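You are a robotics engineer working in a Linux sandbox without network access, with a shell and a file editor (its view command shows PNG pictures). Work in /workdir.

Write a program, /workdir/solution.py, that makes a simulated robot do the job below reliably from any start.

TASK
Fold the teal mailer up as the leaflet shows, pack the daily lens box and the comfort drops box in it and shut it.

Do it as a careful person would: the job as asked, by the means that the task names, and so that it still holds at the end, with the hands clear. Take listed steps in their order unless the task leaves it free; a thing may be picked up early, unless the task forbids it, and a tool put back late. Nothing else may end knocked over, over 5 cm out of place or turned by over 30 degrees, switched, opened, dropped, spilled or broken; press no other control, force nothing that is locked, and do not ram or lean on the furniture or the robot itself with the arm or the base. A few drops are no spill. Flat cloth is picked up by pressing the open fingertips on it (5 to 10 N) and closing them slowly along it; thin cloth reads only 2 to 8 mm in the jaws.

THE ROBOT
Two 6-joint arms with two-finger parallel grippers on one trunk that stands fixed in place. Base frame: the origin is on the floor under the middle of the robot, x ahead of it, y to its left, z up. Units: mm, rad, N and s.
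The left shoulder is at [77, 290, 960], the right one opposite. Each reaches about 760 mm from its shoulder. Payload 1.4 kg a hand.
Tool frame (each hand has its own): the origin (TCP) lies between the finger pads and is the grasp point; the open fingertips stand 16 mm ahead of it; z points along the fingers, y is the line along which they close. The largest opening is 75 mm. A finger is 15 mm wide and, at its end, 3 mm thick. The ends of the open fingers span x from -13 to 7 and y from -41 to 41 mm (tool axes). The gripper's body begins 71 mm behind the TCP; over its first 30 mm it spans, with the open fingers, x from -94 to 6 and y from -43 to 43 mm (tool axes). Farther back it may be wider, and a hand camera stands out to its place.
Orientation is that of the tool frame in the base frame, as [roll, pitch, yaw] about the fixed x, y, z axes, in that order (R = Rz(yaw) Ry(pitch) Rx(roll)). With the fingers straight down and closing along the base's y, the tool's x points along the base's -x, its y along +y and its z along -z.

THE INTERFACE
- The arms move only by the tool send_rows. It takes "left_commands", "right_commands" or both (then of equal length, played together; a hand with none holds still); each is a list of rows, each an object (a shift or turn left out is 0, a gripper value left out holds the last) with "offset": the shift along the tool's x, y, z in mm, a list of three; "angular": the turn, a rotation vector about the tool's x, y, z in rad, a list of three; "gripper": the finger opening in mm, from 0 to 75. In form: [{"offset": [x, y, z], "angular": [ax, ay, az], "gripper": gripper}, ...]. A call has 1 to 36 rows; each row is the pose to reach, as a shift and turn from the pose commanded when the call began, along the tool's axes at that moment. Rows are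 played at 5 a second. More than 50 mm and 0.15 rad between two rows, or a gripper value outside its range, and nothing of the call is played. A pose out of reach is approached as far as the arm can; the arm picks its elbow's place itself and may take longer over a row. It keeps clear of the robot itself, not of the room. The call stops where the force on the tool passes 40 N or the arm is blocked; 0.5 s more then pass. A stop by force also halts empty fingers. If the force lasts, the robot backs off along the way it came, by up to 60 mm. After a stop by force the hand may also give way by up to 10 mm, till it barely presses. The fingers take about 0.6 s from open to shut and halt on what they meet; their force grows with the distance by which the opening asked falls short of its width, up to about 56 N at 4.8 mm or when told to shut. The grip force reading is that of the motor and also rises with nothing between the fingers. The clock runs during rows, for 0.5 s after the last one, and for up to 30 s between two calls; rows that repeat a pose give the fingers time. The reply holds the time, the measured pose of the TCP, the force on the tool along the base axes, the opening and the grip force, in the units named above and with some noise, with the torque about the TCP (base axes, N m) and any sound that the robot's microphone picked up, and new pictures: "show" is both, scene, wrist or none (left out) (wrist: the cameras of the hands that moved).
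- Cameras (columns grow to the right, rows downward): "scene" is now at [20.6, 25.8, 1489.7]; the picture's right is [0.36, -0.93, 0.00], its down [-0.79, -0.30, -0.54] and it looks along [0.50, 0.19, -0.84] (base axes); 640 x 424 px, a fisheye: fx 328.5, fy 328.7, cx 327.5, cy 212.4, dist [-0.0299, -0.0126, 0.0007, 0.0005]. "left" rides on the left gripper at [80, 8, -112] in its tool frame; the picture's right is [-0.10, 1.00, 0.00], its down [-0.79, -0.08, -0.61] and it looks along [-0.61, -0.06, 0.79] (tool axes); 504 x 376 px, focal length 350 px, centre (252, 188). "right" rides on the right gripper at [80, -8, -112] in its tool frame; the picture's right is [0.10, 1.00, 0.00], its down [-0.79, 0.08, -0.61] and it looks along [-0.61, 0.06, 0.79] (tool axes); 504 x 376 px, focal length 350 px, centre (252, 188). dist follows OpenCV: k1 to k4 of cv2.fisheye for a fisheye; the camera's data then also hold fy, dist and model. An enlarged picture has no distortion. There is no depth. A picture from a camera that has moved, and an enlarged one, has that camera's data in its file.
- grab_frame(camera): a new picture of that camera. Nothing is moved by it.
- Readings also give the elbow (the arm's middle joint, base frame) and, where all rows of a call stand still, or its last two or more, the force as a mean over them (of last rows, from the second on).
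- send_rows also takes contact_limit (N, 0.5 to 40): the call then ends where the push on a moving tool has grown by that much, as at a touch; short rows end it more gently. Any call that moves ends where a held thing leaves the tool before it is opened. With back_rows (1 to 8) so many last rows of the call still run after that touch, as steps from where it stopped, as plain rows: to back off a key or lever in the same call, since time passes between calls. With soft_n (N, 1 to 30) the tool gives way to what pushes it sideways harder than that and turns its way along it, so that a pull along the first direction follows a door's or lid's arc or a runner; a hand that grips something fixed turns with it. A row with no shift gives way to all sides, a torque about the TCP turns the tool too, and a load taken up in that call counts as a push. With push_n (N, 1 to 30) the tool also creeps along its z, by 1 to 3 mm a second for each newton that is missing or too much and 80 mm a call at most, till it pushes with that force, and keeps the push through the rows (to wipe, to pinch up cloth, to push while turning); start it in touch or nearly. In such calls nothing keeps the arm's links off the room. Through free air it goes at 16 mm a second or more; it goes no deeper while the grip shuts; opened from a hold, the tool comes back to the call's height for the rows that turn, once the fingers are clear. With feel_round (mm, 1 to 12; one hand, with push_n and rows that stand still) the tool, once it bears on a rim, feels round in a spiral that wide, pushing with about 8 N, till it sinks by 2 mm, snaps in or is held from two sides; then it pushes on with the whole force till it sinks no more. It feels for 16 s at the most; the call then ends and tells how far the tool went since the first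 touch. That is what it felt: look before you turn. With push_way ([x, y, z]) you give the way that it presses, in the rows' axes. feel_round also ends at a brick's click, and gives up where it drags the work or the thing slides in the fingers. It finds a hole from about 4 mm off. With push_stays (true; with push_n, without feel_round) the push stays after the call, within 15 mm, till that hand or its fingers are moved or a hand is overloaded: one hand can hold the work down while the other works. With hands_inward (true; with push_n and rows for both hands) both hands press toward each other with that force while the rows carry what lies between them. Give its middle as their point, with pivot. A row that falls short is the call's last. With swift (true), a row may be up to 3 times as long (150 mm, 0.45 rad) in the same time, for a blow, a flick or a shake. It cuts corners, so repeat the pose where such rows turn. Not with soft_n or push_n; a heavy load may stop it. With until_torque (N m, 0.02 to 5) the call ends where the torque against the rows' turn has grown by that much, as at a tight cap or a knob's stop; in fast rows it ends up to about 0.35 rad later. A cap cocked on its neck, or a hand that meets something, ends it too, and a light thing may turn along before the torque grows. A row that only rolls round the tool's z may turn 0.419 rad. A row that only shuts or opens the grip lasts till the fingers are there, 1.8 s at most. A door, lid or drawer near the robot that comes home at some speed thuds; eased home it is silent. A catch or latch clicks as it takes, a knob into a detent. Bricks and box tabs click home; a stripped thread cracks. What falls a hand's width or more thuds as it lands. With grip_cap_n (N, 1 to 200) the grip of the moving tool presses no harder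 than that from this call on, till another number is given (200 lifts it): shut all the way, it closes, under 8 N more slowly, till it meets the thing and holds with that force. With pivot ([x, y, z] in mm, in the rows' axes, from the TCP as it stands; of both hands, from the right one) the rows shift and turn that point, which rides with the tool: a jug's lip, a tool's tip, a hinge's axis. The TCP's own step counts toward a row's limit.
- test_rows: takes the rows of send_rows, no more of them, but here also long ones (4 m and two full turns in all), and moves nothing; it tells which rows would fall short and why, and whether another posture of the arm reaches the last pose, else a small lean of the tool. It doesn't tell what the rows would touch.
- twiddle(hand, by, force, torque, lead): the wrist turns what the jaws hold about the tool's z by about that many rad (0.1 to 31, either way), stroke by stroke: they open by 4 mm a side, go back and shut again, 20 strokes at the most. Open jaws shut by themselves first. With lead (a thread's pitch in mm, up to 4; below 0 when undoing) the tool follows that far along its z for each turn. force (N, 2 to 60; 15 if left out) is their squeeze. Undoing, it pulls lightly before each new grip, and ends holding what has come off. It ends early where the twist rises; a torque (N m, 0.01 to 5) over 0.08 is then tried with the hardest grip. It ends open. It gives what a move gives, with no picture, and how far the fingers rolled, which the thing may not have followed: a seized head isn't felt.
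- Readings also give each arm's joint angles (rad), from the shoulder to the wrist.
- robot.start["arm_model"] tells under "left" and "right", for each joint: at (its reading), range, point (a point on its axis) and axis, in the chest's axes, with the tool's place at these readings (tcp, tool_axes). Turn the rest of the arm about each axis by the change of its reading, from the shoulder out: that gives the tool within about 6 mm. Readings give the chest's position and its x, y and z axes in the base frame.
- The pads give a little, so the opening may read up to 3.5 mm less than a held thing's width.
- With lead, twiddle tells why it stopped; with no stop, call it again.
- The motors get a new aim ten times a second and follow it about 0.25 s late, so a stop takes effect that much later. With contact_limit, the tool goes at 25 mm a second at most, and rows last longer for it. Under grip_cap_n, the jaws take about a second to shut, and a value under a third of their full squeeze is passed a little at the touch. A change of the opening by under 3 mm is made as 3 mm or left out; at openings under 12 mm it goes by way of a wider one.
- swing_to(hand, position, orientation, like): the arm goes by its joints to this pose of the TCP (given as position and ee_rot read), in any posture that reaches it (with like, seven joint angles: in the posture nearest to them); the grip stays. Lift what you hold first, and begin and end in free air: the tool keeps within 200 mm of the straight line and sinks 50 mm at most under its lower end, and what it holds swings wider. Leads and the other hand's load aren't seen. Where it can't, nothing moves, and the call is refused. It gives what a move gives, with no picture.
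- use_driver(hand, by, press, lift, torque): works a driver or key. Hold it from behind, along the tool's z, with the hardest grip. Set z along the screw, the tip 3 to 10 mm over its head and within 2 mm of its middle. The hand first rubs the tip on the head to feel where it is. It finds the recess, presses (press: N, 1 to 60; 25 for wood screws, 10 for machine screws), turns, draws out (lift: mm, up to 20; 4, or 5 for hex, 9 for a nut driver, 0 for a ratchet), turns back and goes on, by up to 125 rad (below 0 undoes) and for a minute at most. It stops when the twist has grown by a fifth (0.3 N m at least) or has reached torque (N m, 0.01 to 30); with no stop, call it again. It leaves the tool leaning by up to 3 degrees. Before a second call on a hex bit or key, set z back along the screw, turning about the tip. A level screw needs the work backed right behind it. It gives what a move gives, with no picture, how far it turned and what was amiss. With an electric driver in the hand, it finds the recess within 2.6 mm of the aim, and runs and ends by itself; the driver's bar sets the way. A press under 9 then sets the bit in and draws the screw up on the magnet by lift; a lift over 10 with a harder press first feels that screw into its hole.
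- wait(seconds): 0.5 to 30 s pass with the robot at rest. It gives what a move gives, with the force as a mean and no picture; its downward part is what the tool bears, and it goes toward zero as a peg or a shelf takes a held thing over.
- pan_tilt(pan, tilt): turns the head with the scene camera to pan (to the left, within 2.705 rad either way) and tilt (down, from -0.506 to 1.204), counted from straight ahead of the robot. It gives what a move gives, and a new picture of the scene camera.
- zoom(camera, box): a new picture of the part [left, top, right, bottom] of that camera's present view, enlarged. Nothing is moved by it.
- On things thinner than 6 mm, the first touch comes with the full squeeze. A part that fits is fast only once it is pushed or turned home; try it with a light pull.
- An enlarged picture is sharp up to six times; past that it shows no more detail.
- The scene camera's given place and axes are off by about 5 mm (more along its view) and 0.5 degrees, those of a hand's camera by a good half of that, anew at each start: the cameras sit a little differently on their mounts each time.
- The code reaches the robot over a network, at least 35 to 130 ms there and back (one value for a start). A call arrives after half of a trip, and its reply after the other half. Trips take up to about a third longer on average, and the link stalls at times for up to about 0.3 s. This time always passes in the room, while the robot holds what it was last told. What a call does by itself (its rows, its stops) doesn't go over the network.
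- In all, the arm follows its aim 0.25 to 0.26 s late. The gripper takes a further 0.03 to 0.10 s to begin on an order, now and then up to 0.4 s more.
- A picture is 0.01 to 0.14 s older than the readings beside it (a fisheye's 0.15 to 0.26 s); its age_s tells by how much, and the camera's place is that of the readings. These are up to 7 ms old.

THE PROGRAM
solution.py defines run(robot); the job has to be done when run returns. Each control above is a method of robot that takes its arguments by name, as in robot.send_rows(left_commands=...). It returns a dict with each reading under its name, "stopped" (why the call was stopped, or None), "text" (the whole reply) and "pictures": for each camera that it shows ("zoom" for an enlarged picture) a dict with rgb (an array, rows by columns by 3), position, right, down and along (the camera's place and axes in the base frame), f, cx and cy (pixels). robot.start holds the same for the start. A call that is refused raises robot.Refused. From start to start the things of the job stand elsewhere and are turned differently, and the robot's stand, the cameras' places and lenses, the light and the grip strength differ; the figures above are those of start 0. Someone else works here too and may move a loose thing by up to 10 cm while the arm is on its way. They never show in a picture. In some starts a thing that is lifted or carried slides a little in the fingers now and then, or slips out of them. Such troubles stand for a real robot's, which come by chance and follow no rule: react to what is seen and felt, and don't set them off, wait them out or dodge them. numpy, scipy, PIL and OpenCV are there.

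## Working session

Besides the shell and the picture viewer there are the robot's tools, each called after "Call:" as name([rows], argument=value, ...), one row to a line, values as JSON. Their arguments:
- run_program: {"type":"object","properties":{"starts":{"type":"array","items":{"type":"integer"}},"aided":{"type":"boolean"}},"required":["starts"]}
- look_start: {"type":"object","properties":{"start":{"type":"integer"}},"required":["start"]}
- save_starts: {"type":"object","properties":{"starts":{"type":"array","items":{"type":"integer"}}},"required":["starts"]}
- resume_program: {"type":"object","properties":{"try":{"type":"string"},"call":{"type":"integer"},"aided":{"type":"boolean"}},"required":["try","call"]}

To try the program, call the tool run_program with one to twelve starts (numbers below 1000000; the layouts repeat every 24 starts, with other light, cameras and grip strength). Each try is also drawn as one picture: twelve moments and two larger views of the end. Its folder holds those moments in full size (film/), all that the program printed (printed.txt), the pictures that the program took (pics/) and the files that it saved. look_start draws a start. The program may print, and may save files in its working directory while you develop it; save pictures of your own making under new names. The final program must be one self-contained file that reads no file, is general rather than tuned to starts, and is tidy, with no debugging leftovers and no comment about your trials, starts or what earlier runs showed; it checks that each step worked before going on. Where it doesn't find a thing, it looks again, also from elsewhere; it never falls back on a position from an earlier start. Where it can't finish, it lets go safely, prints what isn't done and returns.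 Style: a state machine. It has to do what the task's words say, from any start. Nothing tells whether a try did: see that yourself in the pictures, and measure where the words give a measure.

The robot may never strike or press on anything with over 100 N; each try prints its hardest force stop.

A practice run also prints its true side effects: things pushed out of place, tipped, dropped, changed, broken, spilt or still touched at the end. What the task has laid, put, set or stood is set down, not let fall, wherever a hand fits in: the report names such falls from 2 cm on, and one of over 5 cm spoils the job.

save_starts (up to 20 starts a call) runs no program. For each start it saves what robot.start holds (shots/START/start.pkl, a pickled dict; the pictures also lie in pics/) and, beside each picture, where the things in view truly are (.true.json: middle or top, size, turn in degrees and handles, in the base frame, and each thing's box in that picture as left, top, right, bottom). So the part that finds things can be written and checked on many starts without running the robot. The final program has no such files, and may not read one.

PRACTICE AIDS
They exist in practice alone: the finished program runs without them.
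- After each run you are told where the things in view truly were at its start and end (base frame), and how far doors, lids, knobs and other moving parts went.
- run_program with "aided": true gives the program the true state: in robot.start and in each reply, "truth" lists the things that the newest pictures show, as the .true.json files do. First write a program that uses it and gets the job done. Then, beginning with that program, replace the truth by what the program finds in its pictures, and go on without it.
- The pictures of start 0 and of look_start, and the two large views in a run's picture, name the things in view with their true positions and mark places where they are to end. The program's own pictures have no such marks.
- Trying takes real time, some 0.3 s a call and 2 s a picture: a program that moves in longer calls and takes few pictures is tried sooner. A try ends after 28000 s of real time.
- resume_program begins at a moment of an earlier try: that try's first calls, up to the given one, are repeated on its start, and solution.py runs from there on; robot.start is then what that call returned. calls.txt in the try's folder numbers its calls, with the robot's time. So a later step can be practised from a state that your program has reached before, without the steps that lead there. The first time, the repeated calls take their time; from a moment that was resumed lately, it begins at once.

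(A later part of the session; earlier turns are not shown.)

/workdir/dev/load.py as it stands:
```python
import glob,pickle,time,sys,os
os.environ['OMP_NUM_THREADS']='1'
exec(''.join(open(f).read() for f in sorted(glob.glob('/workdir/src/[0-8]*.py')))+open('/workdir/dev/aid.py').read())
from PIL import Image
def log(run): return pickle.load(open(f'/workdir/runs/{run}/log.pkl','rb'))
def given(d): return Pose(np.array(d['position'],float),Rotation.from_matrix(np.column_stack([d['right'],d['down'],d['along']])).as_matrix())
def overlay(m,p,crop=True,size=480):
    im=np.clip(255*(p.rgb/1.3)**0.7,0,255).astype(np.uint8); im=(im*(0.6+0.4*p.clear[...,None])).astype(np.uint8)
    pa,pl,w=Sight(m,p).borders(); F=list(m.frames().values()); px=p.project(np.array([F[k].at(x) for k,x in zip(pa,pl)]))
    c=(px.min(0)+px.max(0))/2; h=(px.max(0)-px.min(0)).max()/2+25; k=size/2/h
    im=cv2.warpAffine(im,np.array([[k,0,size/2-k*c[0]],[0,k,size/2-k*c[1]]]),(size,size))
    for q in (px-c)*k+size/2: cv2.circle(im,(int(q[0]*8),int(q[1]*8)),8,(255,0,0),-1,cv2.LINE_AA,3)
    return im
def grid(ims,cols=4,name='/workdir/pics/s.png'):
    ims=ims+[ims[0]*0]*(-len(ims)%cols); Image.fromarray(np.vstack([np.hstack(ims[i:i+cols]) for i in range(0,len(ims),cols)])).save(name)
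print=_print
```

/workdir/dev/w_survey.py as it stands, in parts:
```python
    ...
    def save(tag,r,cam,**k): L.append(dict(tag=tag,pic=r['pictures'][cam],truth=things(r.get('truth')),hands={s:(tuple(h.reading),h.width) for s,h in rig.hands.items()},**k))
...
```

```bash
cd /workdir && sed -n 392,440p src/60_job.py; cat src/20_blank.py; sed -n 1,60p src/40_vision.py
```

```text
        self.note('rolled')
        rig.go({worker: [self.under_lid(side, angle) for angle in steps(105, 36, 5)]})
        rig.move(worker, worker.aim.pose.shifted(self.way(-18, 110 * side, 25)))
        self.lift(helper, by=self.way(-15, 0, 20))

    def behind_lid(self, side, angle):
        """The hand of that side with its fingertips against the outer face of the lid."""
        along, inward = back_way(angle)
        spot = [54, 55, CARD / 2] + np.interp(angle, [45, 100], [115, 145]) * along - inward * CARD / 2
        return self.placed(touching(spot, leaning(-88, 62, -178), inward), side)

    def crease_back_wall(self):
        """Folds the back wall far over, so that it springs back to about upright."""
        start = self.mailer.angles['back'] - 18
        side = self.roomier_side(lambda side: [self.behind_lid(side, start).shifted(self.way(0, 100 * side, 22))])
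        rig, worker, holder = self.rig, self.hands[side], self.hands[-side]
        self.hold_down(holder, self.placed(placing(np.array([0, 185, CARD]), leaning(-100, 29, -100)), -side), 75, 16)
        self.travel(worker, self.behind_lid(side, start).shifted(self.way(0, 100 * side, 22)), 0)
        rig.move(worker, self.behind_lid(side, start), pace=25)
        rig.go({worker: [Way(self.behind_lid(side, angle)) for angle in steps(start, 147, 5)]})
        self.note('over')
        self.expect({'back': 81})
        rig.wait(12)
        rig.go({worker: [Way(self.behind_lid(side, angle)) for angle in steps(147, 68, 5)]})
        rig.move(worker, worker.aim.pose.shifted(self.way(10, 100 * side, 30)))
        self.lift(holder)

    # ------------------------------------------------------------ front wall

    def astride_front(self, side, angle, tip=0.0):
        """The hand of that side with the front wall between its fingers, while the base is tipped back by some degrees."""
        frame = Mailer(tipped_back(tip), {'front': angle}).frames()['front']
        return self.placed(frame.then(placing(np.array([-80, 42, CARD / 2]), pointing([cosd(32), -sind(32), 0], Z))), side)

    def on_back_of_blank(self, side, angle):
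        """The hand of that side with its fingertips on the lid, which lies in line with the back wall."""
        along, inward = back_way(angle)
        return self.placed(touching([54, 45, CARD / 2] + 86 * along + inward * CARD / 2, leaning(-50, 35, 120), -inward), side)

    def raise_front_wall(self):
        """Presses the lid down, which lifts the front wall; then takes that and bends it up against the table."""
        side, tip = (-1 if self.mailer.pose.p[1] > 0 else 1), self.mailer.angles['back']
        rig, worker, helper = self.rig, self.hands[side], self.hands[-side]
        self.park(worker)
        self.hover(helper, self.on_back_of_blank(-side, tip), 0)
        self.confirm()
        rig.go({helper: [Way(self.on_back_of_blank(-side, angle)) for angle in steps(tip, 6, 6)]}, pace=10)
        self.press({helper: self.on_back_of_blank(-side, 0)}, 6)
        self.note('tipped')
# ---------------------------------------------------------------- the mailer

CARD = 3.0
Panel = namedtuple('Panel', 'parent pivot axis outline')


def arc(u, v, radius, start, end):
    return [(u + radius * cosd(a), v + radius * sind(a)) for a in np.linspace(start, end, 6)]


def oblong(u0, u1, v0, v1):
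    return [(u0, v0), (u1, v0), (u1, v1), (u0, v1)]


def die_cut():
    """The panels of the flat blank, parents first. A crease's angle grows as its panel folds up."""
    tuck = [(219.5, -72.5), *arc(257.5, -52.5, 20, -90, 0), *arc(257.5, 52.5, 20, 0, 90), (219.5, 72.5)]
    front = [(-54, -85), (-54, 85), (-117, 85), *arc(-117, 0, 11, 90, -90), (-117, -85)]
    ear = np.array([(57.2, 85), (114.8, 85), (112.6, 110), (98.4, 135), (60.5, 135), (57.2, 131)])
    inner = [(-51.3, 158.4), (51.3, 158.4), (47.8, 219.3), (-47.8, 219.3)]
    wing = [(120, 76.5), (214, 76.5), (195.8, 131.1), (162.8, 131.1), (142, 116), (131, 106), (125, 97), (122, 88)]
    panels = {'base': (None, (0, 0), Z, oblong(-54, 54, -88, 88)),
              'front': ('base', (-54, 0), Y, front),
              'back': ('base', (54, 0), -Y, oblong(54, 117.5, -85, 85)),
              'lid': ('back', (117.5, 0), -Y, oblong(117.5, 219.5, -76.5, 76.5)),
              'tuck': ('lid', (219.5, 0), -Y, tuck)}
    for side in (1, -1):
        for name, parent, v, outline in (('front ear', 'front', 85, ear * [-1, 1]), ('back ear', 'back', 85, ear),
                                         ('outer', 'base', 88, oblong(-55, 55, 88, 151.4)),
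                                         ('top', ('outer', side), 151.4, oblong(-51, 51, 151.4, 158.4)),
                                         ('inner', ('top', side), 158.4, inner), ('wing', 'lid', 76.5, wing)):
            panels[name, side] = (parent, (0, side * v), side * X, np.array(outline) * [1, side])
    return {name: Panel(parent, np.array([*pivot, CARD / 2]), axis, np.array(outline, float))
            for name, (parent, pivot, axis, outline) in panels.items()}


PANELS = die_cut()


class Mailer:
    """Where the mailer is and how far each crease is folded."""

    def __init__(self, pose, angles=None):
        self.pose = pose
        self.angles = {name: 0.0 for name in PANELS if name != 'base'}
        self.angles.update(angles or {})

    def folded(self, angles):
        return Mailer(self.pose, {**self.angles, **angles})

    def nudged(self, change, creases=()):
        """The mailer shifted (mm), turned about its origin (degrees) and with some creases folded further."""
        pose = Pose(self.pose.p + change[:3], rotation(np.radians(change[3:6])) @ self.pose.R)
        return Mailer(pose, {**self.angles, **{name: self.angles[name] + by for name, by in zip(creases, change[6:])}})

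    def frames(self):
        """For each panel, the pose that takes places on the flat blank to where they are now."""
        frames = {'base': self.pose}
        for name, angle in self.angles.items():
            panel = PANELS[name]
            axes = turn(panel.axis, angle)
            frames[name] = frames[panel.parent].then(Pose(panel.pivot - axes @ panel.pivot, axes))
        return frames

    def corners(self):
        return np.vstack([frame.map(np.insert(PANELS[name].outline, 2, 0, axis=1)) for name, frame in self.frames().items()])

    def blocks(self):
        """The panels as blocks: the pose of the middle and the half sizes."""
        blocks = []
        for name, frame in self.frames().items():
            low, high = PANELS[name].outline.min(0), PANELS[name].outline.max(0)
            blocks.append((Pose(frame.at(*(low + high) / 2, CARD / 2), frame.R), [*(high - low) / 2, CARD / 2]))
        return blocks


# ---------------------------------------------------------------- seeing

MAP_CORNER = np.array([-120, -222])


def panel_map():
    """For each square millimetre of the flat blank, the index of its panel, or -1."""
    labels = np.full((444, 400), -1, np.int16)
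    for index, panel in enumerate(PANELS.values()):
        cv2.fillPoly(labels, [np.round((panel.outline - MAP_CORNER) * 16).astype(np.int32)], index, shift=4)
    return labels


PANEL_MAP = panel_map()


def panel_at(points):
    columns, rows = np.clip(np.round(points[..., :2] - MAP_CORNER), 0, (399, 443)).astype(int).T
    return PANEL_MAP[rows, columns].T


def rim_pieces(length=6.0):
    """The panels' rims in short pieces: panel, middle, half its run, the way out, and whether it is a cut edge."""
    pieces = []
    for index, panel in enumerate(PANELS.values()):
        sense = np.sign(cv2.contourArea(panel.outline.astype(np.float32), oriented=True))
        for a, b in zip(panel.outline, np.roll(panel.outline, -1, axis=0)):
            count = max(1, round(np.linalg.norm(b - a) / length))
            run = np.array([*(b - a) / count, 0])
            out = sense * unit(cross(run, Z))
            for middle in np.array([*a, CARD / 2]) + run * (np.arange(count)[:, None] + 0.5):
                pieces.append((index, middle, run / 2, out, panel_at(middle + 1.2 * out) in (-1, index)))
    return [np.array(column) for column in zip(*pieces)]


RIM_PANEL, RIM_MIDDLE, RIM_RUN, RIM_OUT, RIM_CUT = rim_pieces()


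def sample(image, pixels):
    pixels = pixels.astype(np.float32).reshape(len(pixels), -1, 2)
    return cv2.remap(image, pixels, None, cv2.INTER_LINEAR, borderMode=cv2.BORDER_REPLICATE)


def fill(image, polygons, value):
    for polygon in np.round(np.clip(polygons, -4000, 4000) * 16).astype(np.int32):
        cv2.fillPoly(image, [polygon], value, shift=4)


class Picture:
    """A picture without distortion, with its colours taken relative to the grey table."""

    def __init__(self, data, pose):
        self.pose, self.f, self.centre = pose, data['f'], np.array([data['cx'], data['cy']])
        rgb = cv2.GaussianBlur(data['rgb'].astype(np.float32), (0, 0), 0.7)
        self.clear, self.glare = np.ones(rgb.shape[:2], np.float32), rgb.min(2) > 205
        grid = np.mgrid[0:rgb.shape[1]:8, 0:rgb.shape[0]:8].reshape(2, -1).T
        colours, ahead = rgb[grid[:, 1], grid[:, 0]], self.on_level(grid, TABLE)[:, 0]
        grey = (colours.min(1) > 0.6 * colours.max(1)) & (colours.min(1) > 45) & (ahead > 310) & (ahead < 750)
        self.rgb = rgb / (np.median(colours[grey], axis=0) if grey.sum() > 50 else np.float32(rgb.mean()))
        red, green, blue = cv2.split(self.rgb)
```

```bash
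cd /workdir && cat src/62_close.py; cat dev/mock2.py; cat dev/p1.py
```

```text
    # ------------------------------------------------------------ packing

    def inside_lid(self, side, angle, push=0.0):
        """The hand of that side with its fingertips against the inner face of the lid."""
        spot, inward = outer_face('lid', {'back': 90, 'lid': angle}, 200, 35)
        axes = leaning(*(np.interp(angle, [-45, -20, 0], row) for row in ([-30, -25, -21], [55, 61, 70], [160, 158, 155])))
        return self.on_side(Way(touching(spot + CARD * inward, axes, -inward), 0, -inward * push), side)

    def open_lid(self):
        """Bends the lid back, out of the wrists' way."""
        side = self.roomier_side(lambda side: [self.inside_lid(side, angle).pose for angle in (14, -42)])
        rig, worker, holder = self.rig, self.hands[side], self.hands[-side]
        self.hold_front(holder)
        self.travel(worker, self.inside_lid(side, 14).pose, 0)
        self.expect({'lid': -16})
        rig.strive(worker, [self.inside_lid(side, angle, np.clip(-angle / 4, 0, 3)) for angle in steps(7, -42, 7)], 6, stride=3)
        self.note('opened')
        rig.wait(3)
        rig.ease(worker, [self.inside_lid(side, angle) for angle in steps(-42, 0, 7)])
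        self.park(worker)
        self.let_go_front(holder)

    def in_the_way(self, product, pose):
        """Whether a product that lies there would hinder the blank or the hands."""
        corners = pose.map(np.array(list(every((-0.5, 0.5), (-0.5, 0.5), [0]))) * product.size)
        near = np.linalg.norm(corners - self.mailer.pose.p, axis=1).min() < 250 and not self.latched
        return near or np.abs(self.bench.local(corners)[:, 1]).min() < 335

    def under_hand(self, hand, product, expected, tolerance):
        """Where the hand's camera shows a product that should lie there."""
        seen = find_product(product, self.eyes.from_hand(hand), expected.p[2], expected)
        if seen is None or np.dot(seen.gap(expected), [1, 100]) > tolerance:
            raise Trouble(f'the {product.name} is not where it was')
        return seen

    def pick_up(self, product):
        """Takes a product by its long sides, looking as the hand comes down. Returns the hand, and its pose on the product."""
        rig, lying = self.rig, self.find(product)
        hand = self.hands[1 if lying.p[1] > self.bench.p[1] else -1]
        grasp = max((GRASP, flat(0, 0, 180).then(GRASP)),
                    key=lambda grasp: hand.margin(lying.then(grasp).shifted(Z * 70)))
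        self.hover(hand, lying.then(grasp), 75, 70)
        lying = self.under_hand(hand, product, lying, 30)
        rig.move(hand, lying.then(grasp).shifted(Z * 26), pace=15)
        rig.settle(hand)
        lying = self.lying[product] = self.under_hand(hand, product, lying, 15)
        rig.follow({hand: [Way(lying.then(grasp))]}, pace=3, contact_limit=11)
        if hand.pose().p[2] > lying.then(grasp).p[2] + 7:
            raise Trouble('the fingers came down on something')
        self.under_hand(hand, product, lying, 12)
        self.carried = (hand, [lying.then(grasp).shifted(Z * height) for height in (20, 0)])
        rig.set_grip(hand, 0, newtons=10)
        rig.wait(1)
        self.check_grip(product)
        return hand, grasp

    def check_grip(self, product):
        self.note('grip', product)
        if abs(self.carried[0].width + 1.5 - product.size[1]) > 6:
            self.carried = None
            raise Trouble(f'the {product.name} is not between the fingers')

    def slid(self, hand, product, grasp):
        """How far a product is seen to have slid lengthwise in the fingers."""
        held = hand.pose().then(grasp.inverted())
        with suppress(Trouble):     # glare may hide its print
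            return held.R[:, 0] * held.local(self.under_hand(hand, product, flat(*held.p[:2], yaw_of(held), held.p[2]), 35).p)[0]
        return np.zeros(3)

    def carry(self, product, poses):
        """Takes a held product through some poses of the hand, and keeps the way back."""
        hand, way_back = self.carried
        for pose in poses:
            self.rig.move(hand, pose, pace=25)
            self.check_grip(product)
            way_back.insert(0, pose)

    def set_down(self, product, pose, rise):
        rig, hand = self.rig, self.carried[0]
        rig.move(hand, pose.shifted(Z * 8), pace=15)
        rig.settle(hand)
        rig.move(hand, pose, pace=4, hold=1)
        self.note('down')
        self.carried = None
        rig.set_grip(hand, product.size[1] + 9)
        self.lift(hand, by=Z * rise)

    def move_aside(self, product):
        """Lays a product on the nearest free spot that is out of the way."""
        hand, grasp = self.pick_up(product)
        clutter, lying = stacked(self.clutter), self.lying[product]
        spots = [on_table(x, self.bench.p[1] + hand.side * v, 0 if grasp is GRASP else 180)
                 for x, v in every(steps(self.edge.p[0] + 80, 440, 20), (385, 405, 425, 445))]
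        spots = [spot for spot in spots if not self.in_the_way(product, spot)
                 and distances(clutter, spot.map(np.outer((-40, 0, 40), X))).min() > 55]
        if not spots:
            raise Trouble(f'there is no room for the {product.name}')
        spot = min(spots, key=lambda spot: np.linalg.norm(spot.p - [350, lying.p[1], TABLE]))
        self.carry(product, [pose.then(grasp).shifted(Z * 16) for pose in (lying, spot)])
        self.lying[product] = spot
        self.set_down(product, spot.then(grasp), 35)

    def floor(self):
        """How high over the table the next product is to lie in the mailer."""
        return CARD + sum(product.size[2] for product in self.packed)

    def pack(self, product):
        """Sets a product down in the mailer, on those that are in it."""
        hand, grasp = self.pick_up(product)

        def at(u, v, z, yaw=-90):
            return self.mailer.pose.then(flat(u, v * hand.side, yaw * hand.side, z)).then(GRASP)

        self.carry(product, [hand.aim.pose.shifted(Z * 16), at(-5, 215, 16, 0), at(-5, 190, 85), at(4, 0, 85)])
        self.rig.settle(hand)
        self.confirm()
        slid = self.slid(hand, product, grasp)
        self.carry(product, [at(4, 0, height).shifted(-slid) for height in (85, self.floor() + 16)])
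        self.note('over', hand.name)
        self.set_down(product, at(4, 0, self.floor()).shifted(-slid), 80 - self.floor())

    def lies_inside(self, product):
        """Whether the head sees a product lie flat in the mailer."""
        seen = find_product(product, self.eyes.from_head(self.mailer.pose.at(0, 0, self.floor()), 110), TABLE + self.floor())
        return seen is not None and (np.abs(self.mailer.pose.local(seen.p))[:2] < (28, 32)).all()

    # ------------------------------------------------------------ wings and tuck

    def behind_wing(self, side, angle, push=0.0):
        """The hand of that side with its fingertips against the outer face of a wing."""
        axes = leaning(*(np.interp(angle, [-30, 0, 40, 80, 115, 150], row) for row in WING_LEANS))
        spot, inward = outer_face(('wing', 1), {'back': 90, 'lid': self.mailer.angles['lid'], ('wing', 1): max(angle, 0)}, 176, 114)
        return self.on_side(Way(touching(spot + min(angle, 0) * 0.7 * inward, axes, inward), 0, inward * push), side)

    def crease_wing(self, side):
        """Folds a wing far in, so that it springs back to about square."""
        rig, worker, holder = self.rig, self.hands[side], self.hands[-side]
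        self.hold_front(holder)
        start = self.behind_wing(side, -30).pose
        self.travel(worker, start.shifted(self.way(0, 30 * side, 5)), 0)
        rig.move(worker, start, pace=15)
        self.expect({('wing', side): 85})
        rig.go({worker: [self.behind_wing(side, angle, np.clip(angle / 6, 0, 3)) for angle in steps(-30, 20, 8)]})
        rig.strive(worker, [self.behind_wing(side, angle, 4) for angle in steps(28, 152, 8)], 9, stride=3)
        self.note('over')
        rig.wait(6)
        rig.ease(worker, [self.behind_wing(side, angle) for angle in steps(150, 60, 8)])
        self.lift(worker, by=self.way(-5, 30 * side, 10))
        self.let_go_front(holder)

    def astride_tuck(self, side, lid, tuck):
        """The hand of that side with a corner of the tuck between its fingers."""
        frame = Mailer(ORIGIN, {'back': 90, 'lid': lid, 'tuck': tuck}).frames()['tuck']
        return self.placed(frame.then(placing(np.array([250, 48, CARD / 2]), pointing([-sind(32), -cosd(32), 0], Z))), side)

    def crease_tuck(self):
        """Pinches the tuck and bends it in, then draws the lid upright by it."""
        side = self.roomier_side(lambda side: [self.astride_tuck(side, self.mailer.angles['lid'], 0)])
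        rig, worker, holder = self.rig, self.hands[side], self.hands[-side]
        self.hold_front(holder)
        lid, first = self.mailer.angles['lid'], self.mailer.angles['tuck']
        pose = self.astride_tuck(side, lid, first)
        self.travel(worker, pose.shifted(self.way(0, 36 * side, 0)), 45)
        rig.move(worker, pose, pace=15)
        self.pinch(worker)
        self.expect({'lid': -5, 'tuck': 55})
        rig.strive(worker, [Way(self.astride_tuck(side, *angles)) for angles in between((lid, first), (-25, 102), 8)[1:]], 6, stride=4)
        self.note('bent')
        rig.wait(2)
        rig.strive(worker, [Way(self.astride_tuck(side, -25 + 31 * share, 102 - 40 * share))
                            for share in steps(0.2, 1, 0.2)], 6, stride=3)
        self.note('up')
        rig.wait(5)
        rig.ease(worker, [Way(self.astride_tuck(side, 6 - 12 * share, 62 - 7 * share)) for share in steps(0, 1, 0.25)])
        self.tuck_set = True
        rig.set_grip(worker, 40)
        self.lift(worker, by=self.way(0, 45 * side, 0))
        self.let_go_front(holder)

    # ------------------------------------------------------------ shutting

    def astride_corner(self, side, lid, tuck, reach, push=0.0):
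        """The hand of that side with one fingertip on the tuck, so far from its crease, and the other on or over the lid."""
        angles = {'back': 90, 'lid': lid, 'tuck': tuck}
        on_tuck, on_lid = outer_face('tuck', angles, 219.5 + reach, -15)[0], outer_face('lid', angles, 117.5 + LID_REACH, -15)[0]
        span = on_lid - on_tuck
        tilt, grip = max(np.degrees(np.arctan2(span[2], span[0])), -6), np.linalg.norm(span)
        push = push * np.array([np.interp(lid, [30, 60], [-0.5, 1.5]), 0, -3.5])
        return self.on_side(Way(placing(on_tuck, across_lid(tilt), (7, -grip / 2, 16)), grip, push), side)

    def on_lid(self, side, lid, tilt, grip):
        """The hand of that side with its far fingertip on the lid."""
        spot, inward = outer_face('lid', {'back': 90, 'lid': lid}, 117.5 + LID_REACH, -15)
        return self.on_side(Way(placing(spot, across_lid(tilt), (7, grip / 2, 16)), grip, 3 * inward), side)

    def behind_back_wall(self, side):
        """The hand of that side with its fingertips behind the back wall."""
        return self.placed(touching(np.array([55.5, 15, 50]), leaning(-97, 68, 180), -X), side)

    def rim_shows(self, side):
        """Whether the front wall's cut edge shows on that side, as it does unless the tuck lies over it."""
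        rim = self.mailer.pose.map(np.array([[(u, v * side, 64.5) for v in range(44, 62, 2)] for u in steps(-64, -46, 0.5)]))
        picture = self.eyes.from_head(rim, 100)
        self.note('rim %.2f' % sample(picture.teal, picture.project(rim)).mean(1).min())
        return sample(picture.teal, picture.project(rim)).mean(1).min() < 0

    def tucked(self):
        """Whether the tuck's end is inside the front wall."""
        angles = self.mailer.angles
        return angles['lid'] > 60 and angles['lid'] + angles['tuck'] > 160

    def under_tuck(self, side, lid, push=0.0):
        """The hand of that side with its fingertips under the bent tuck, clear of it unless they push."""
        spot, inward = outer_face('tuck', {'back': 90, 'lid': lid, 'tuck': self.mailer.angles['tuck']}, 256, 52)
        return self.on_side(Way(placing(spot + 17 * inward, leaning(-80, 75, 170)), 0, -inward * push), side)

    def reopen_lid(self):
        """Lifts a lid that is half down, with its tuck outside, upright again."""
        side, lid = (1 if self.mailer.pose.p[1] > 0 else -1), self.mailer.angles['lid']
        rig, worker, holder = self.rig, self.hands[side], self.hands[-side]
        self.hold_down(holder, self.placed(touching(np.array([-38, 85, 66]), leaning(-88, 60, 160), -Z), -side), 0, 10)
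        under = self.under_tuck(side, lid + 5).pose
        self.travel(worker, under.shifted(self.way(0, 55 * side, 10)), 0)
        rig.move(worker, under, pace=12)
        self.note('under')
        rig.strive(worker, [self.under_tuck(side, angle, np.clip((lid - angle) / 12, 0, 2))
                            for angle in steps(lid, -32, 6)], 6, stride=3)
        self.note('opened')
        rig.wait(5)
        rig.ease(worker, [self.under_tuck(side, angle) for angle in steps(-32, 14, 6)])
        self.expect({'lid': -5, 'tuck': 47})
        self.lid_down = self.tuck_set = False
        self.lift(worker, by=self.way(0, 55 * side, 10))
        self.lift(holder, by=self.way(0, -30 * side, 25))

    def swing_lid(self, worker, helper):
        """Swings the lid down with its tuck bent far enough to pass inside the front wall. Returns whether it did."""
        rig, side, lid, tuck = self.rig, worker.side, self.mailer.angles['lid'], self.mailer.angles['tuck']
        start, stop = self.astride_corner(side, lid, tuck, 25), self.behind_back_wall(-side).shifted(self.way(-2, 0, 0))
        self.travel(helper, stop.shifted(self.way(28, -40 * side, 10)), 0)
        self.hover(worker, start.pose, start.grip)
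        self.confirm()
        rig.go({helper: [Way(stop.shifted(self.way(11, 0, 0))), Way(stop)]}, pace=6)
        rig.settle(helper)
        self.look()
        rig.move(worker, self.astride_corner(side, lid, tuck, 25).pose.shifted(Z * 5), pace=12)
        rig.settle(worker)
        self.lid_down = True
        self.lock({('wing', 1): 88, ('wing', -1): 88})
        for a, b in pairs([(lid, tuck, 25), *(corner for corner in LID_WAY if corner[0] > lid)]):
            corners = between(a, b, 4)
            rig.strive(worker, [self.astride_corner(side, *corner, min((corner[0] - lid) / 12, 1)) for corner in corners], 8,
                       helper=[Way(stop, push=self.way(np.interp(corner[0], [34, 58], [0, -1]), 0, 0)) for corner in corners])
            self.note('%d,%d' % b[:2])
            if b[1] > 90:
                self.lock({'lid': b[0], 'tuck': b[1]})
                self.look()
        rig.go({worker: [self.on_lid(side, *corner) for corner in ((68, 32, 38), (70, 18, 46), (72, 8, 54))],
                helper: [Way(stop)]}, pace=4)
        self.lock({'lid': 70, 'tuck': 104})
        with suppress(Trouble):     # a tuck that stands out spoils the fit
            self.look()
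        self.note('in')
        return self.rim_shows(-side)

    def shut_lid(self):
        """Gets the tuck inside the front wall, presses the lid home and holds it there until its crease has set."""
        side = 1 if self.mailer.pose.p[1] > 0 else -1
        rig, worker, helper, lid, tucked = self.rig, self.hands[side], self.hands[-side], self.mailer.angles['lid'], self.tucked()
        if tucked:
            self.hover(worker, self.on_lid(side, lid, 8, 54).pose, 54)
            self.confirm()
        elif not self.swing_lid(worker, helper):
            self.lock({'lid': 47, 'tuck': 55})
            rig.ease(worker, [self.on_lid(side, angle, 8, 54) for angle in steps(72, 25, 6)])
            raise Trouble('the tuck went down outside the front wall')
        self.lock({'lid': 91, 'tuck': 88})
        rig.strive(worker, [self.on_lid(side, angle, 8, 54) for angle in steps(74, 92, 3)], 15)
        self.note('pressed')
        if np.linalg.norm(worker.lag()) > 6:
            raise Trouble('the lid does not go home')
        rig.wait(25)
        self.lid_home = True
        self.lift(worker, by=self.way(-10, 30 * side, 110))
        if not tucked:
            self.lift(helper, by=self.way(28, -40 * side, 10))
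# dry run of the whole machine with a kinematic robot and perception that echoes the belief
import sys,io,contextlib,copy,collections
exec(''.join(open(f).read() for f in sorted(__import__('glob').glob('/workdir/src/[0-8]*.py')))); import pickle,time,traceback
src=open('/workdir/dev/mock.py').read(); ns=globals(); Rot=Rotation
exec(src[src.index('class Mock'):src.index('W={};')].replace("if min(g,b)<10:","if min(g,b)<6:").replace("if x.filename=='<string>'][2]","if x.filename=='<string>' and x.name in dir(Job) and x.name!='work'][0]").replace("s.st[h+'_width']=r['gripper']","s.st[h+'_width']=max(r['gripper'],J.held.get(h,0))"))
class K(Job):
    held={}
    def note(s,*a): pass
    def sight(s,leeway=None): return s.mailer
    def find(s,p): return s.lying.setdefault(p,s.P[p])
    def survey(s):
        for h in s.hands.values(): s.rig.anchor(h)
        s.park(); s.mailer=Mailer(s.M); y=np.clip(s.M.p[1],-BENCH_SHIFT,BENCH_SHIFT); s.edge=on_table(s.E,y,0); s.bench=on_table(max(BENCH_X,s.E+85),y,0); s.clutter=s.C
    def pick_up(s,p):
        global find_product
        find_product=lambda *a: s.lying[p]; s.eyes.from_hand=lambda h:None; return Job.pick_up(s,p)
    def rim_shows(s,side): return True
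    def look_at_lid(s):
        global fit_lid
        fit_lid=lambda m,p:(m,1); s.eyes.from_hand=lambda h,**k:None; Job.look_at_lid(s)
    def check_pinch(s,h): pass
    def check_grip(s,p): pass
    def pinch(s,h): s.rig.settle(h); s.rig.set_grip(h,0)
    def under_hand(s,h,p,e,t): return e
    def seat_tabs(s,h): Job.seat_tabs(s,h); return True
    def pack(s,p): Job.pack(s,p); s.inside=p
    def lies_inside(s,p): return getattr(s,'inside',None) is p
LAY={0:(289,(461,-58,4),(450,282,140),(468,-362,-164),(652,387),(617,-518)),1:(292,(483,-112,-28),(498,208,85),(438,-487,-11),(652,337),(640,-480)),3:(222,(405,-84,4),(367,257,-1),(411,-413,107),(602,337),(600,-500)),
 6:(299,(476,39,15),(433,411,13),(473,-291,-51),(652,487),(650,-400)),7:(305,(460,-26,-12),(481,321,100),(492,-336,144),(652,400),(650,-480)),9:(237,(433,83,2),(435,349,10),(412,-283,-123),(602,487),(620,-380)),10:(297,(473,-134,4),(481,179,-64),(479,-438,-124),(652,290),(650,-560)),11:(243,(413,138,5),(445,401,125),(424,-233,-119),(602,537),(644,-346))}
for n in map(int,sys.argv[1:]):
    e,M,a,b,c,d=LAY[n]; W={}; m=Mock(0); m.Refused=RuntimeError; J=K(m); J.E=e; J.M=on_table(*M); J.P={LENS:on_table(*a),DROPS:on_table(*b)}
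    J.C=[(on_table(*c,0),[100,105,60]),(on_table(*d,0),[110,110,60]),(on_table(M[0]+340,0,0),[50,700,300])]
    o=io.StringIO(); t=time.time()
    class MM(Machine):
        def work(s):
            try: return Machine.work(s)
            except Trouble as e: print('Trouble from',s.step.name,[(f.name,f.lineno) for f in traceback.extract_tb(e.__traceback__)][2:5]); raise
    try:
        with contextlib.redirect_stdout(o): MM(J).run()
    except Exception as e: print('ERR',[(f.name,f.lineno) for f in traceback.extract_tb(e.__traceback__)][3:],repr(e))
    L=o.getvalue().splitlines(); print(n,len([l for l in L if l[:4]=='Step']),'steps',round(m.t),'s; cpu',round(time.time()-t),[l for l in L if l[:4]!='Step'][:6],L[-1:],W,flush=True)
exec(open('/workdir/dev/load.py').read())
def dec(e): return dict(e['pic'],rgb=cv2.imdecode(np.frombuffer(e['pic']['rgb'],np.uint8),1)[...,::-1].copy())
def hands(e):
    H={1:Hand('left',1),-1:Hand('right',-1)}
    for k,h in H.items(): vars(h).update(rich(e['state']['hands'][k]))
    return H
def pic(e):
    p=Picture(dec(e),rich(e['cam']))
    for h in hands(e).values(): p.blank_out(*arm_balls(h.side,h.joints(h.pose()),max(h.width,0)))
    return p
```

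```bash
cd /workdir && sed -n 60,125p src/40_vision.py; cat dev/load.py; ls runs/079_start18 runs/079_start18/pics | head -150 | tr '\n' ' '; cat runs/079_start18/printed.txt
```

```text
        red, green, blue = cv2.split(self.rgb)
        self.tint = np.minimum(green, 1.1 * blue) - red
        self.teal = np.clip((self.tint - 0.3 * green) / (green + 0.06) / 0.3, -1, 1)       # 0 where it is too dark to tell

    def project(self, points):
        local = self.pose.local(points)
        return self.centre + self.f * local[..., :2] / np.maximum(local[..., 2:], 1)

    def on_level(self, pixels, height):
        """Where the rays through some pixels come to a height."""
        rays = np.append((pixels - self.centre) / self.f, np.ones_like(pixels[..., :1]), axis=-1) @ self.pose.R.T
        return self.pose.p + rays * (height - self.pose.p[2]) / np.minimum(rays[..., 2:], -1e-3)

    def blank_out(self, centres, radii):
        """Marks what some balls may hide."""
        for pixel, depth, radius in zip(self.project(centres), self.pose.local(centres)[:, 2], radii):
            if depth > 2 * radius + 10:
                cv2.circle(self.clear, pixel.astype(int).tolist(), int(self.f * (radius + 8) / depth), 0, -1)


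class Sight:
    """How the mailer would look in a picture: teal but for its cut edges."""

    def __init__(self, mailer, picture):
        self.picture, self.frames = picture, list(mailer.frames().values())
        self.origins, self.axes = (np.array(column) for column in zip(*self.frames))
        self.middle, self.run, self.out, self.normal = (
            np.einsum('nij,nj->ni', self.axes[RIM_PANEL], vectors) for vectors in (RIM_MIDDLE, RIM_RUN, RIM_OUT, RIM_OUT * 0 + Z))
        self.middle += self.origins[RIM_PANEL]

    def in_view(self, points):
        """Which of the points on the rims no other panel hides."""
        eye = self.picture.pose.p
        eyes, rays = ((eye - self.origins)[:, None] @ self.axes), (points - eye) @ self.axes
        share = (CARD / 2 - eyes[..., 2]) / np.where(rays[..., 2] == 0, 1e-9, rays[..., 2])
        panels = np.arange(len(PANELS))[:, None]
        crossed = (panel_at(eyes + rays * share[..., None]) == panels) & (share > 0) & (share < 0.996)
        return ~(crossed & (panels != RIM_PANEL)).any(0)

    def facing(self, directions):
        return ((self.picture.pose.p - self.middle) * directions).sum(1) > 0

    def image(self):
        image = np.zeros(self.picture.teal.shape, np.float32)
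        for frame, panel in zip(self.frames, PANELS.values()):
            faces = [np.insert(panel.outline, 2, level, axis=1) for level in (0, CARD)]
            fill(image, self.picture.project(frame.map(np.array(faces))), 1)
        shown = RIM_CUT & self.facing(self.out) & self.in_view(self.middle)
        sides = [self.middle + along * self.run + up * self.normal for along, up in ((1, 1), (1, -1), (-1, -1), (-1, 1))]
        fill(image, self.picture.project(np.stack(sides, axis=1)[shown]), 0)
        return image

    def borders(self):
        """Where teal should end: panels, places on the flat blank, and the way out of the teal in the picture."""
        image, picture, found = self.image(), self.picture, []
        for face in (1, -1):
            points = self.middle + face * CARD / 2 * self.normal
            pixels = picture.project(points)
            run = picture.project(points + self.run) - pixels
            length = np.linalg.norm(run, axis=1, keepdims=True) + 1e-9
            across = run[:, ::-1] * [1, -1] / length
            step = sample(image, pixels - 1.8 * across) - sample(image, pixels + 1.8 * across)
            inside = ((pixels > 3) & (pixels < np.array(image.shape[::-1]) - 4)).all(1)
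            keep = ((np.abs(step) > 0.6) & (length > 0.7) & (sample(picture.clear, pixels) > 0.99))[:, 0] & inside
            keep &= (self.facing(face * self.normal) | self.facing(self.out)) & self.in_view(points)
            found.append((RIM_PANEL[keep], RIM_MIDDLE[keep] + face * CARD / 2 * Z, (across * np.sign(step))[keep]))
import glob,pickle,time,sys,os
os.environ['OMP_NUM_THREADS']='1'
exec(''.join(open(f).read() for f in sorted(glob.glob('/workdir/src/[0-8]*.py')))+open('/workdir/dev/aid.py').read())
from PIL import Image
def log(run): return pickle.load(open(f'/workdir/runs/{run}/log.pkl','rb'))
def given(d): return Pose(np.array(d['position'],float),Rotation.from_matrix(np.column_stack([d['right'],d['down'],d['along']])).as_matrix())
def overlay(m,p,crop=True,size=480):
    im=np.clip(255*(p.rgb/1.3)**0.7,0,255).astype(np.uint8); im=(im*(0.6+0.4*p.clear[...,None])).astype(np.uint8)
    pa,pl,w=Sight(m,p).borders(); F=list(m.frames().values()); px=p.project(np.array([F[k].at(x) for k,x in zip(pa,pl)]))
    c=(px.min(0)+px.max(0))/2; h=(px.max(0)-px.min(0)).max()/2+25; k=size/2/h
    im=cv2.warpAffine(im,np.array([[k,0,size/2-k*c[0]],[0,k,size/2-k*c[1]]]),(size,size))
    for q in (px-c)*k+size/2: cv2.circle(im,(int(q[0]*8),int(q[1]*8)),8,(255,0,0),-1,cv2.LINE_AA,3)
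    return im
def grid(ims,cols=4,name='/workdir/pics/s.png'):
    ims=ims+[ims[0]*0]*(-len(ims)%cols); Image.fromarray(np.vstack([np.hstack(ims[i:i+cols]) for i in range(0,len(ims),cols)])).save(name)
print=_print
runs/079_start18: calls.txt film film.png pics printed.txt solution.py  runs/079_start18/pics: 000_left.json 000_left.png 000_right.json 000_right.png 000_scene.json 000_scene.png 010_scene.json 010_scene.png 011_zoom.json 011_zoom.png 012_zoom.json 012_zoom.png 020_left.json 020_left.png 025_left.json 025_left.png 031_left.json 031_left.png 037_left.json 037_left.png 043_left.json 043_left.png 048_left.json 048_left.png 054_left.json 054_left.png 059_left.json 059_left.png 065_left.json 065_left.png 071_left.json 071_left.png 076_zoom.json 076_zoom.png 084_right.json 084_right.png 089_right.json 089_right.png 095_right.json 095_right.png 100_right.json 100_right.png 106_right.json 106_right.png 111_right.json 111_right.png 117_right.json 117_right.png 123_right.json 123_right.png 128_right.json 128_right.png 134_right.json 134_right.png 139_zoom.json 139_zoom.png 142_zoom.json 142_zoom.png 143_zoom.json 143_zoom.png 144_zoom.json 144_zoom.png 151_scene.json 151_scene.png 152_zoom.json 152_zoom.png 153_zoom.json 153_zoom.png 159_left.json 159_left.png 164_left.json 164_left.png 170_left.json 170_left.png 175_left.json 175_left.png 181_left.json 181_left.png 186_left.json 186_left.png 192_left.json 192_left.png 197_left.json 197_left.png 203_left.json 203_left.png 208_left.json 208_left.png 213_zoom.json 213_zoom.png 218_right.json 218_right.png 224_right.json 224_right.png 229_right.json 229_right.png 234_right.json 234_right.png 240_right.json 240_right.png 245_right.json 245_right.png 250_right.json 250_right.png 256_right.json 256_right.png 261_right.json 261_right.png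 266_right.json 266_right.png 271_zoom.json 271_zoom.png 274_zoom.json 274_zoom.png 275_zoom.json 275_zoom.png 276_zoom.json 276_zoom.png 279_scene.json 279_scene.png 280_zoom.json 280_zoom.png 281_zoom.json 281_zoom.png 286_left.json 286_left.png 291_left.json 291_left.png 297_left.json 297_left.png 302_left.json 302_left.png 308_left.json 308_left.png 313_left.json 313_left.png 318_left.json 318_left.png 323_left.json 323_left.png 329_left.json Step: survey the table
Trouble: the table's edge is not to be seen
Step: survey the table
Trouble: the table's edge is not to be seen
Step: survey the table
Trouble: the table's edge is not to be seen
Step: survey the table
Trouble: the table's edge is not to be seen
Not done: survey the table and what comes after it.
```

View /workdir/runs/079_start18/film.png

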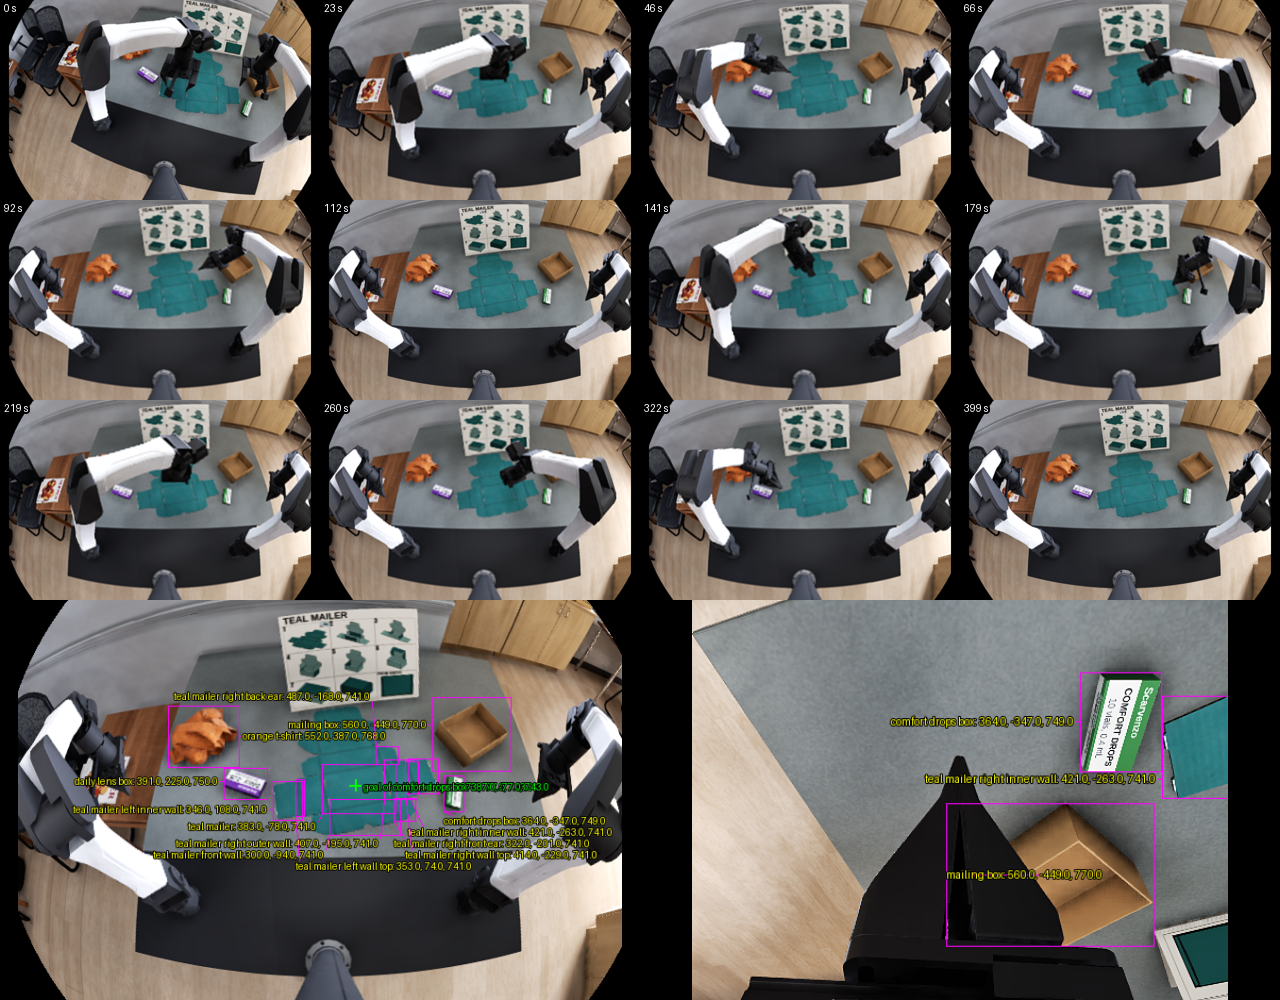

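```bash
cd /workdir && python3 - <<'E'
from PIL import Image
import numpy as np,glob
ims=[]
for n in (17,19,20):
    im=Image.open(f'runs/079_start{n}/film.png').convert('RGB'); 
    f=sorted(glob.glob(f'runs/079_start{n}/pics/*.png'),key=lambda s:int(s.split('/')[-1].split('_')[0]))
    z=[x for x in f if 'zoom' in x][-1]; h=[x for x in f if 'zoom' not in x][-1]
    ims.append(np.vstack([np.array(Image.open(x).convert('RGB').resize((420,320))) for x in (z,h)]))
Image.fromarray(np.hstack(ims)).save('pics/s.png')
ims=[np.array(Image.open(f'runs/079_start18/pics/{n}.png').convert('RGB').resize((420,314))) for n in ('020_left','025_left','089_right')]
Image.fromarray(np.hstack(ims)).save('pics/s2.png')
E
grep -n -i "force\|stop" runs/079_start17/calls.txt | head; cat runs/079_start17/printed.txt
```

```text
Step: survey the table
Step: lay the daily lens box aside
Step: raise the back wall
Trouble: a move would fall short: right hand would fall short: row 6, 7, 8, 9 (row 6: the arm would meet the robot's body; short by 7.0 mm and 0.035 rad; no clear posture reaches the last pose from here; it does with the tool turned by [-0.14, 0.209, -0.052] rad about the base axes)
Step: raise the back wall
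Step: bring the mailer within reach
Step: raise the front wall
Step: fold the front wall up
Step: fold the back wall up
Step: fold the left ears in
Step: fold the right ears in
Step: roll the left side wall in
Step: roll the right side wall in
Step: bend the lid back
Step: pack the daily lens box
Step: pack the comfort drops box
Step: bend the left wing in
Step: bring the mailer within reach
Step: bend the right wing in
Step: bend the tuck
Step: shut the lid
Done: the mailer is folded, packed and shut.
```

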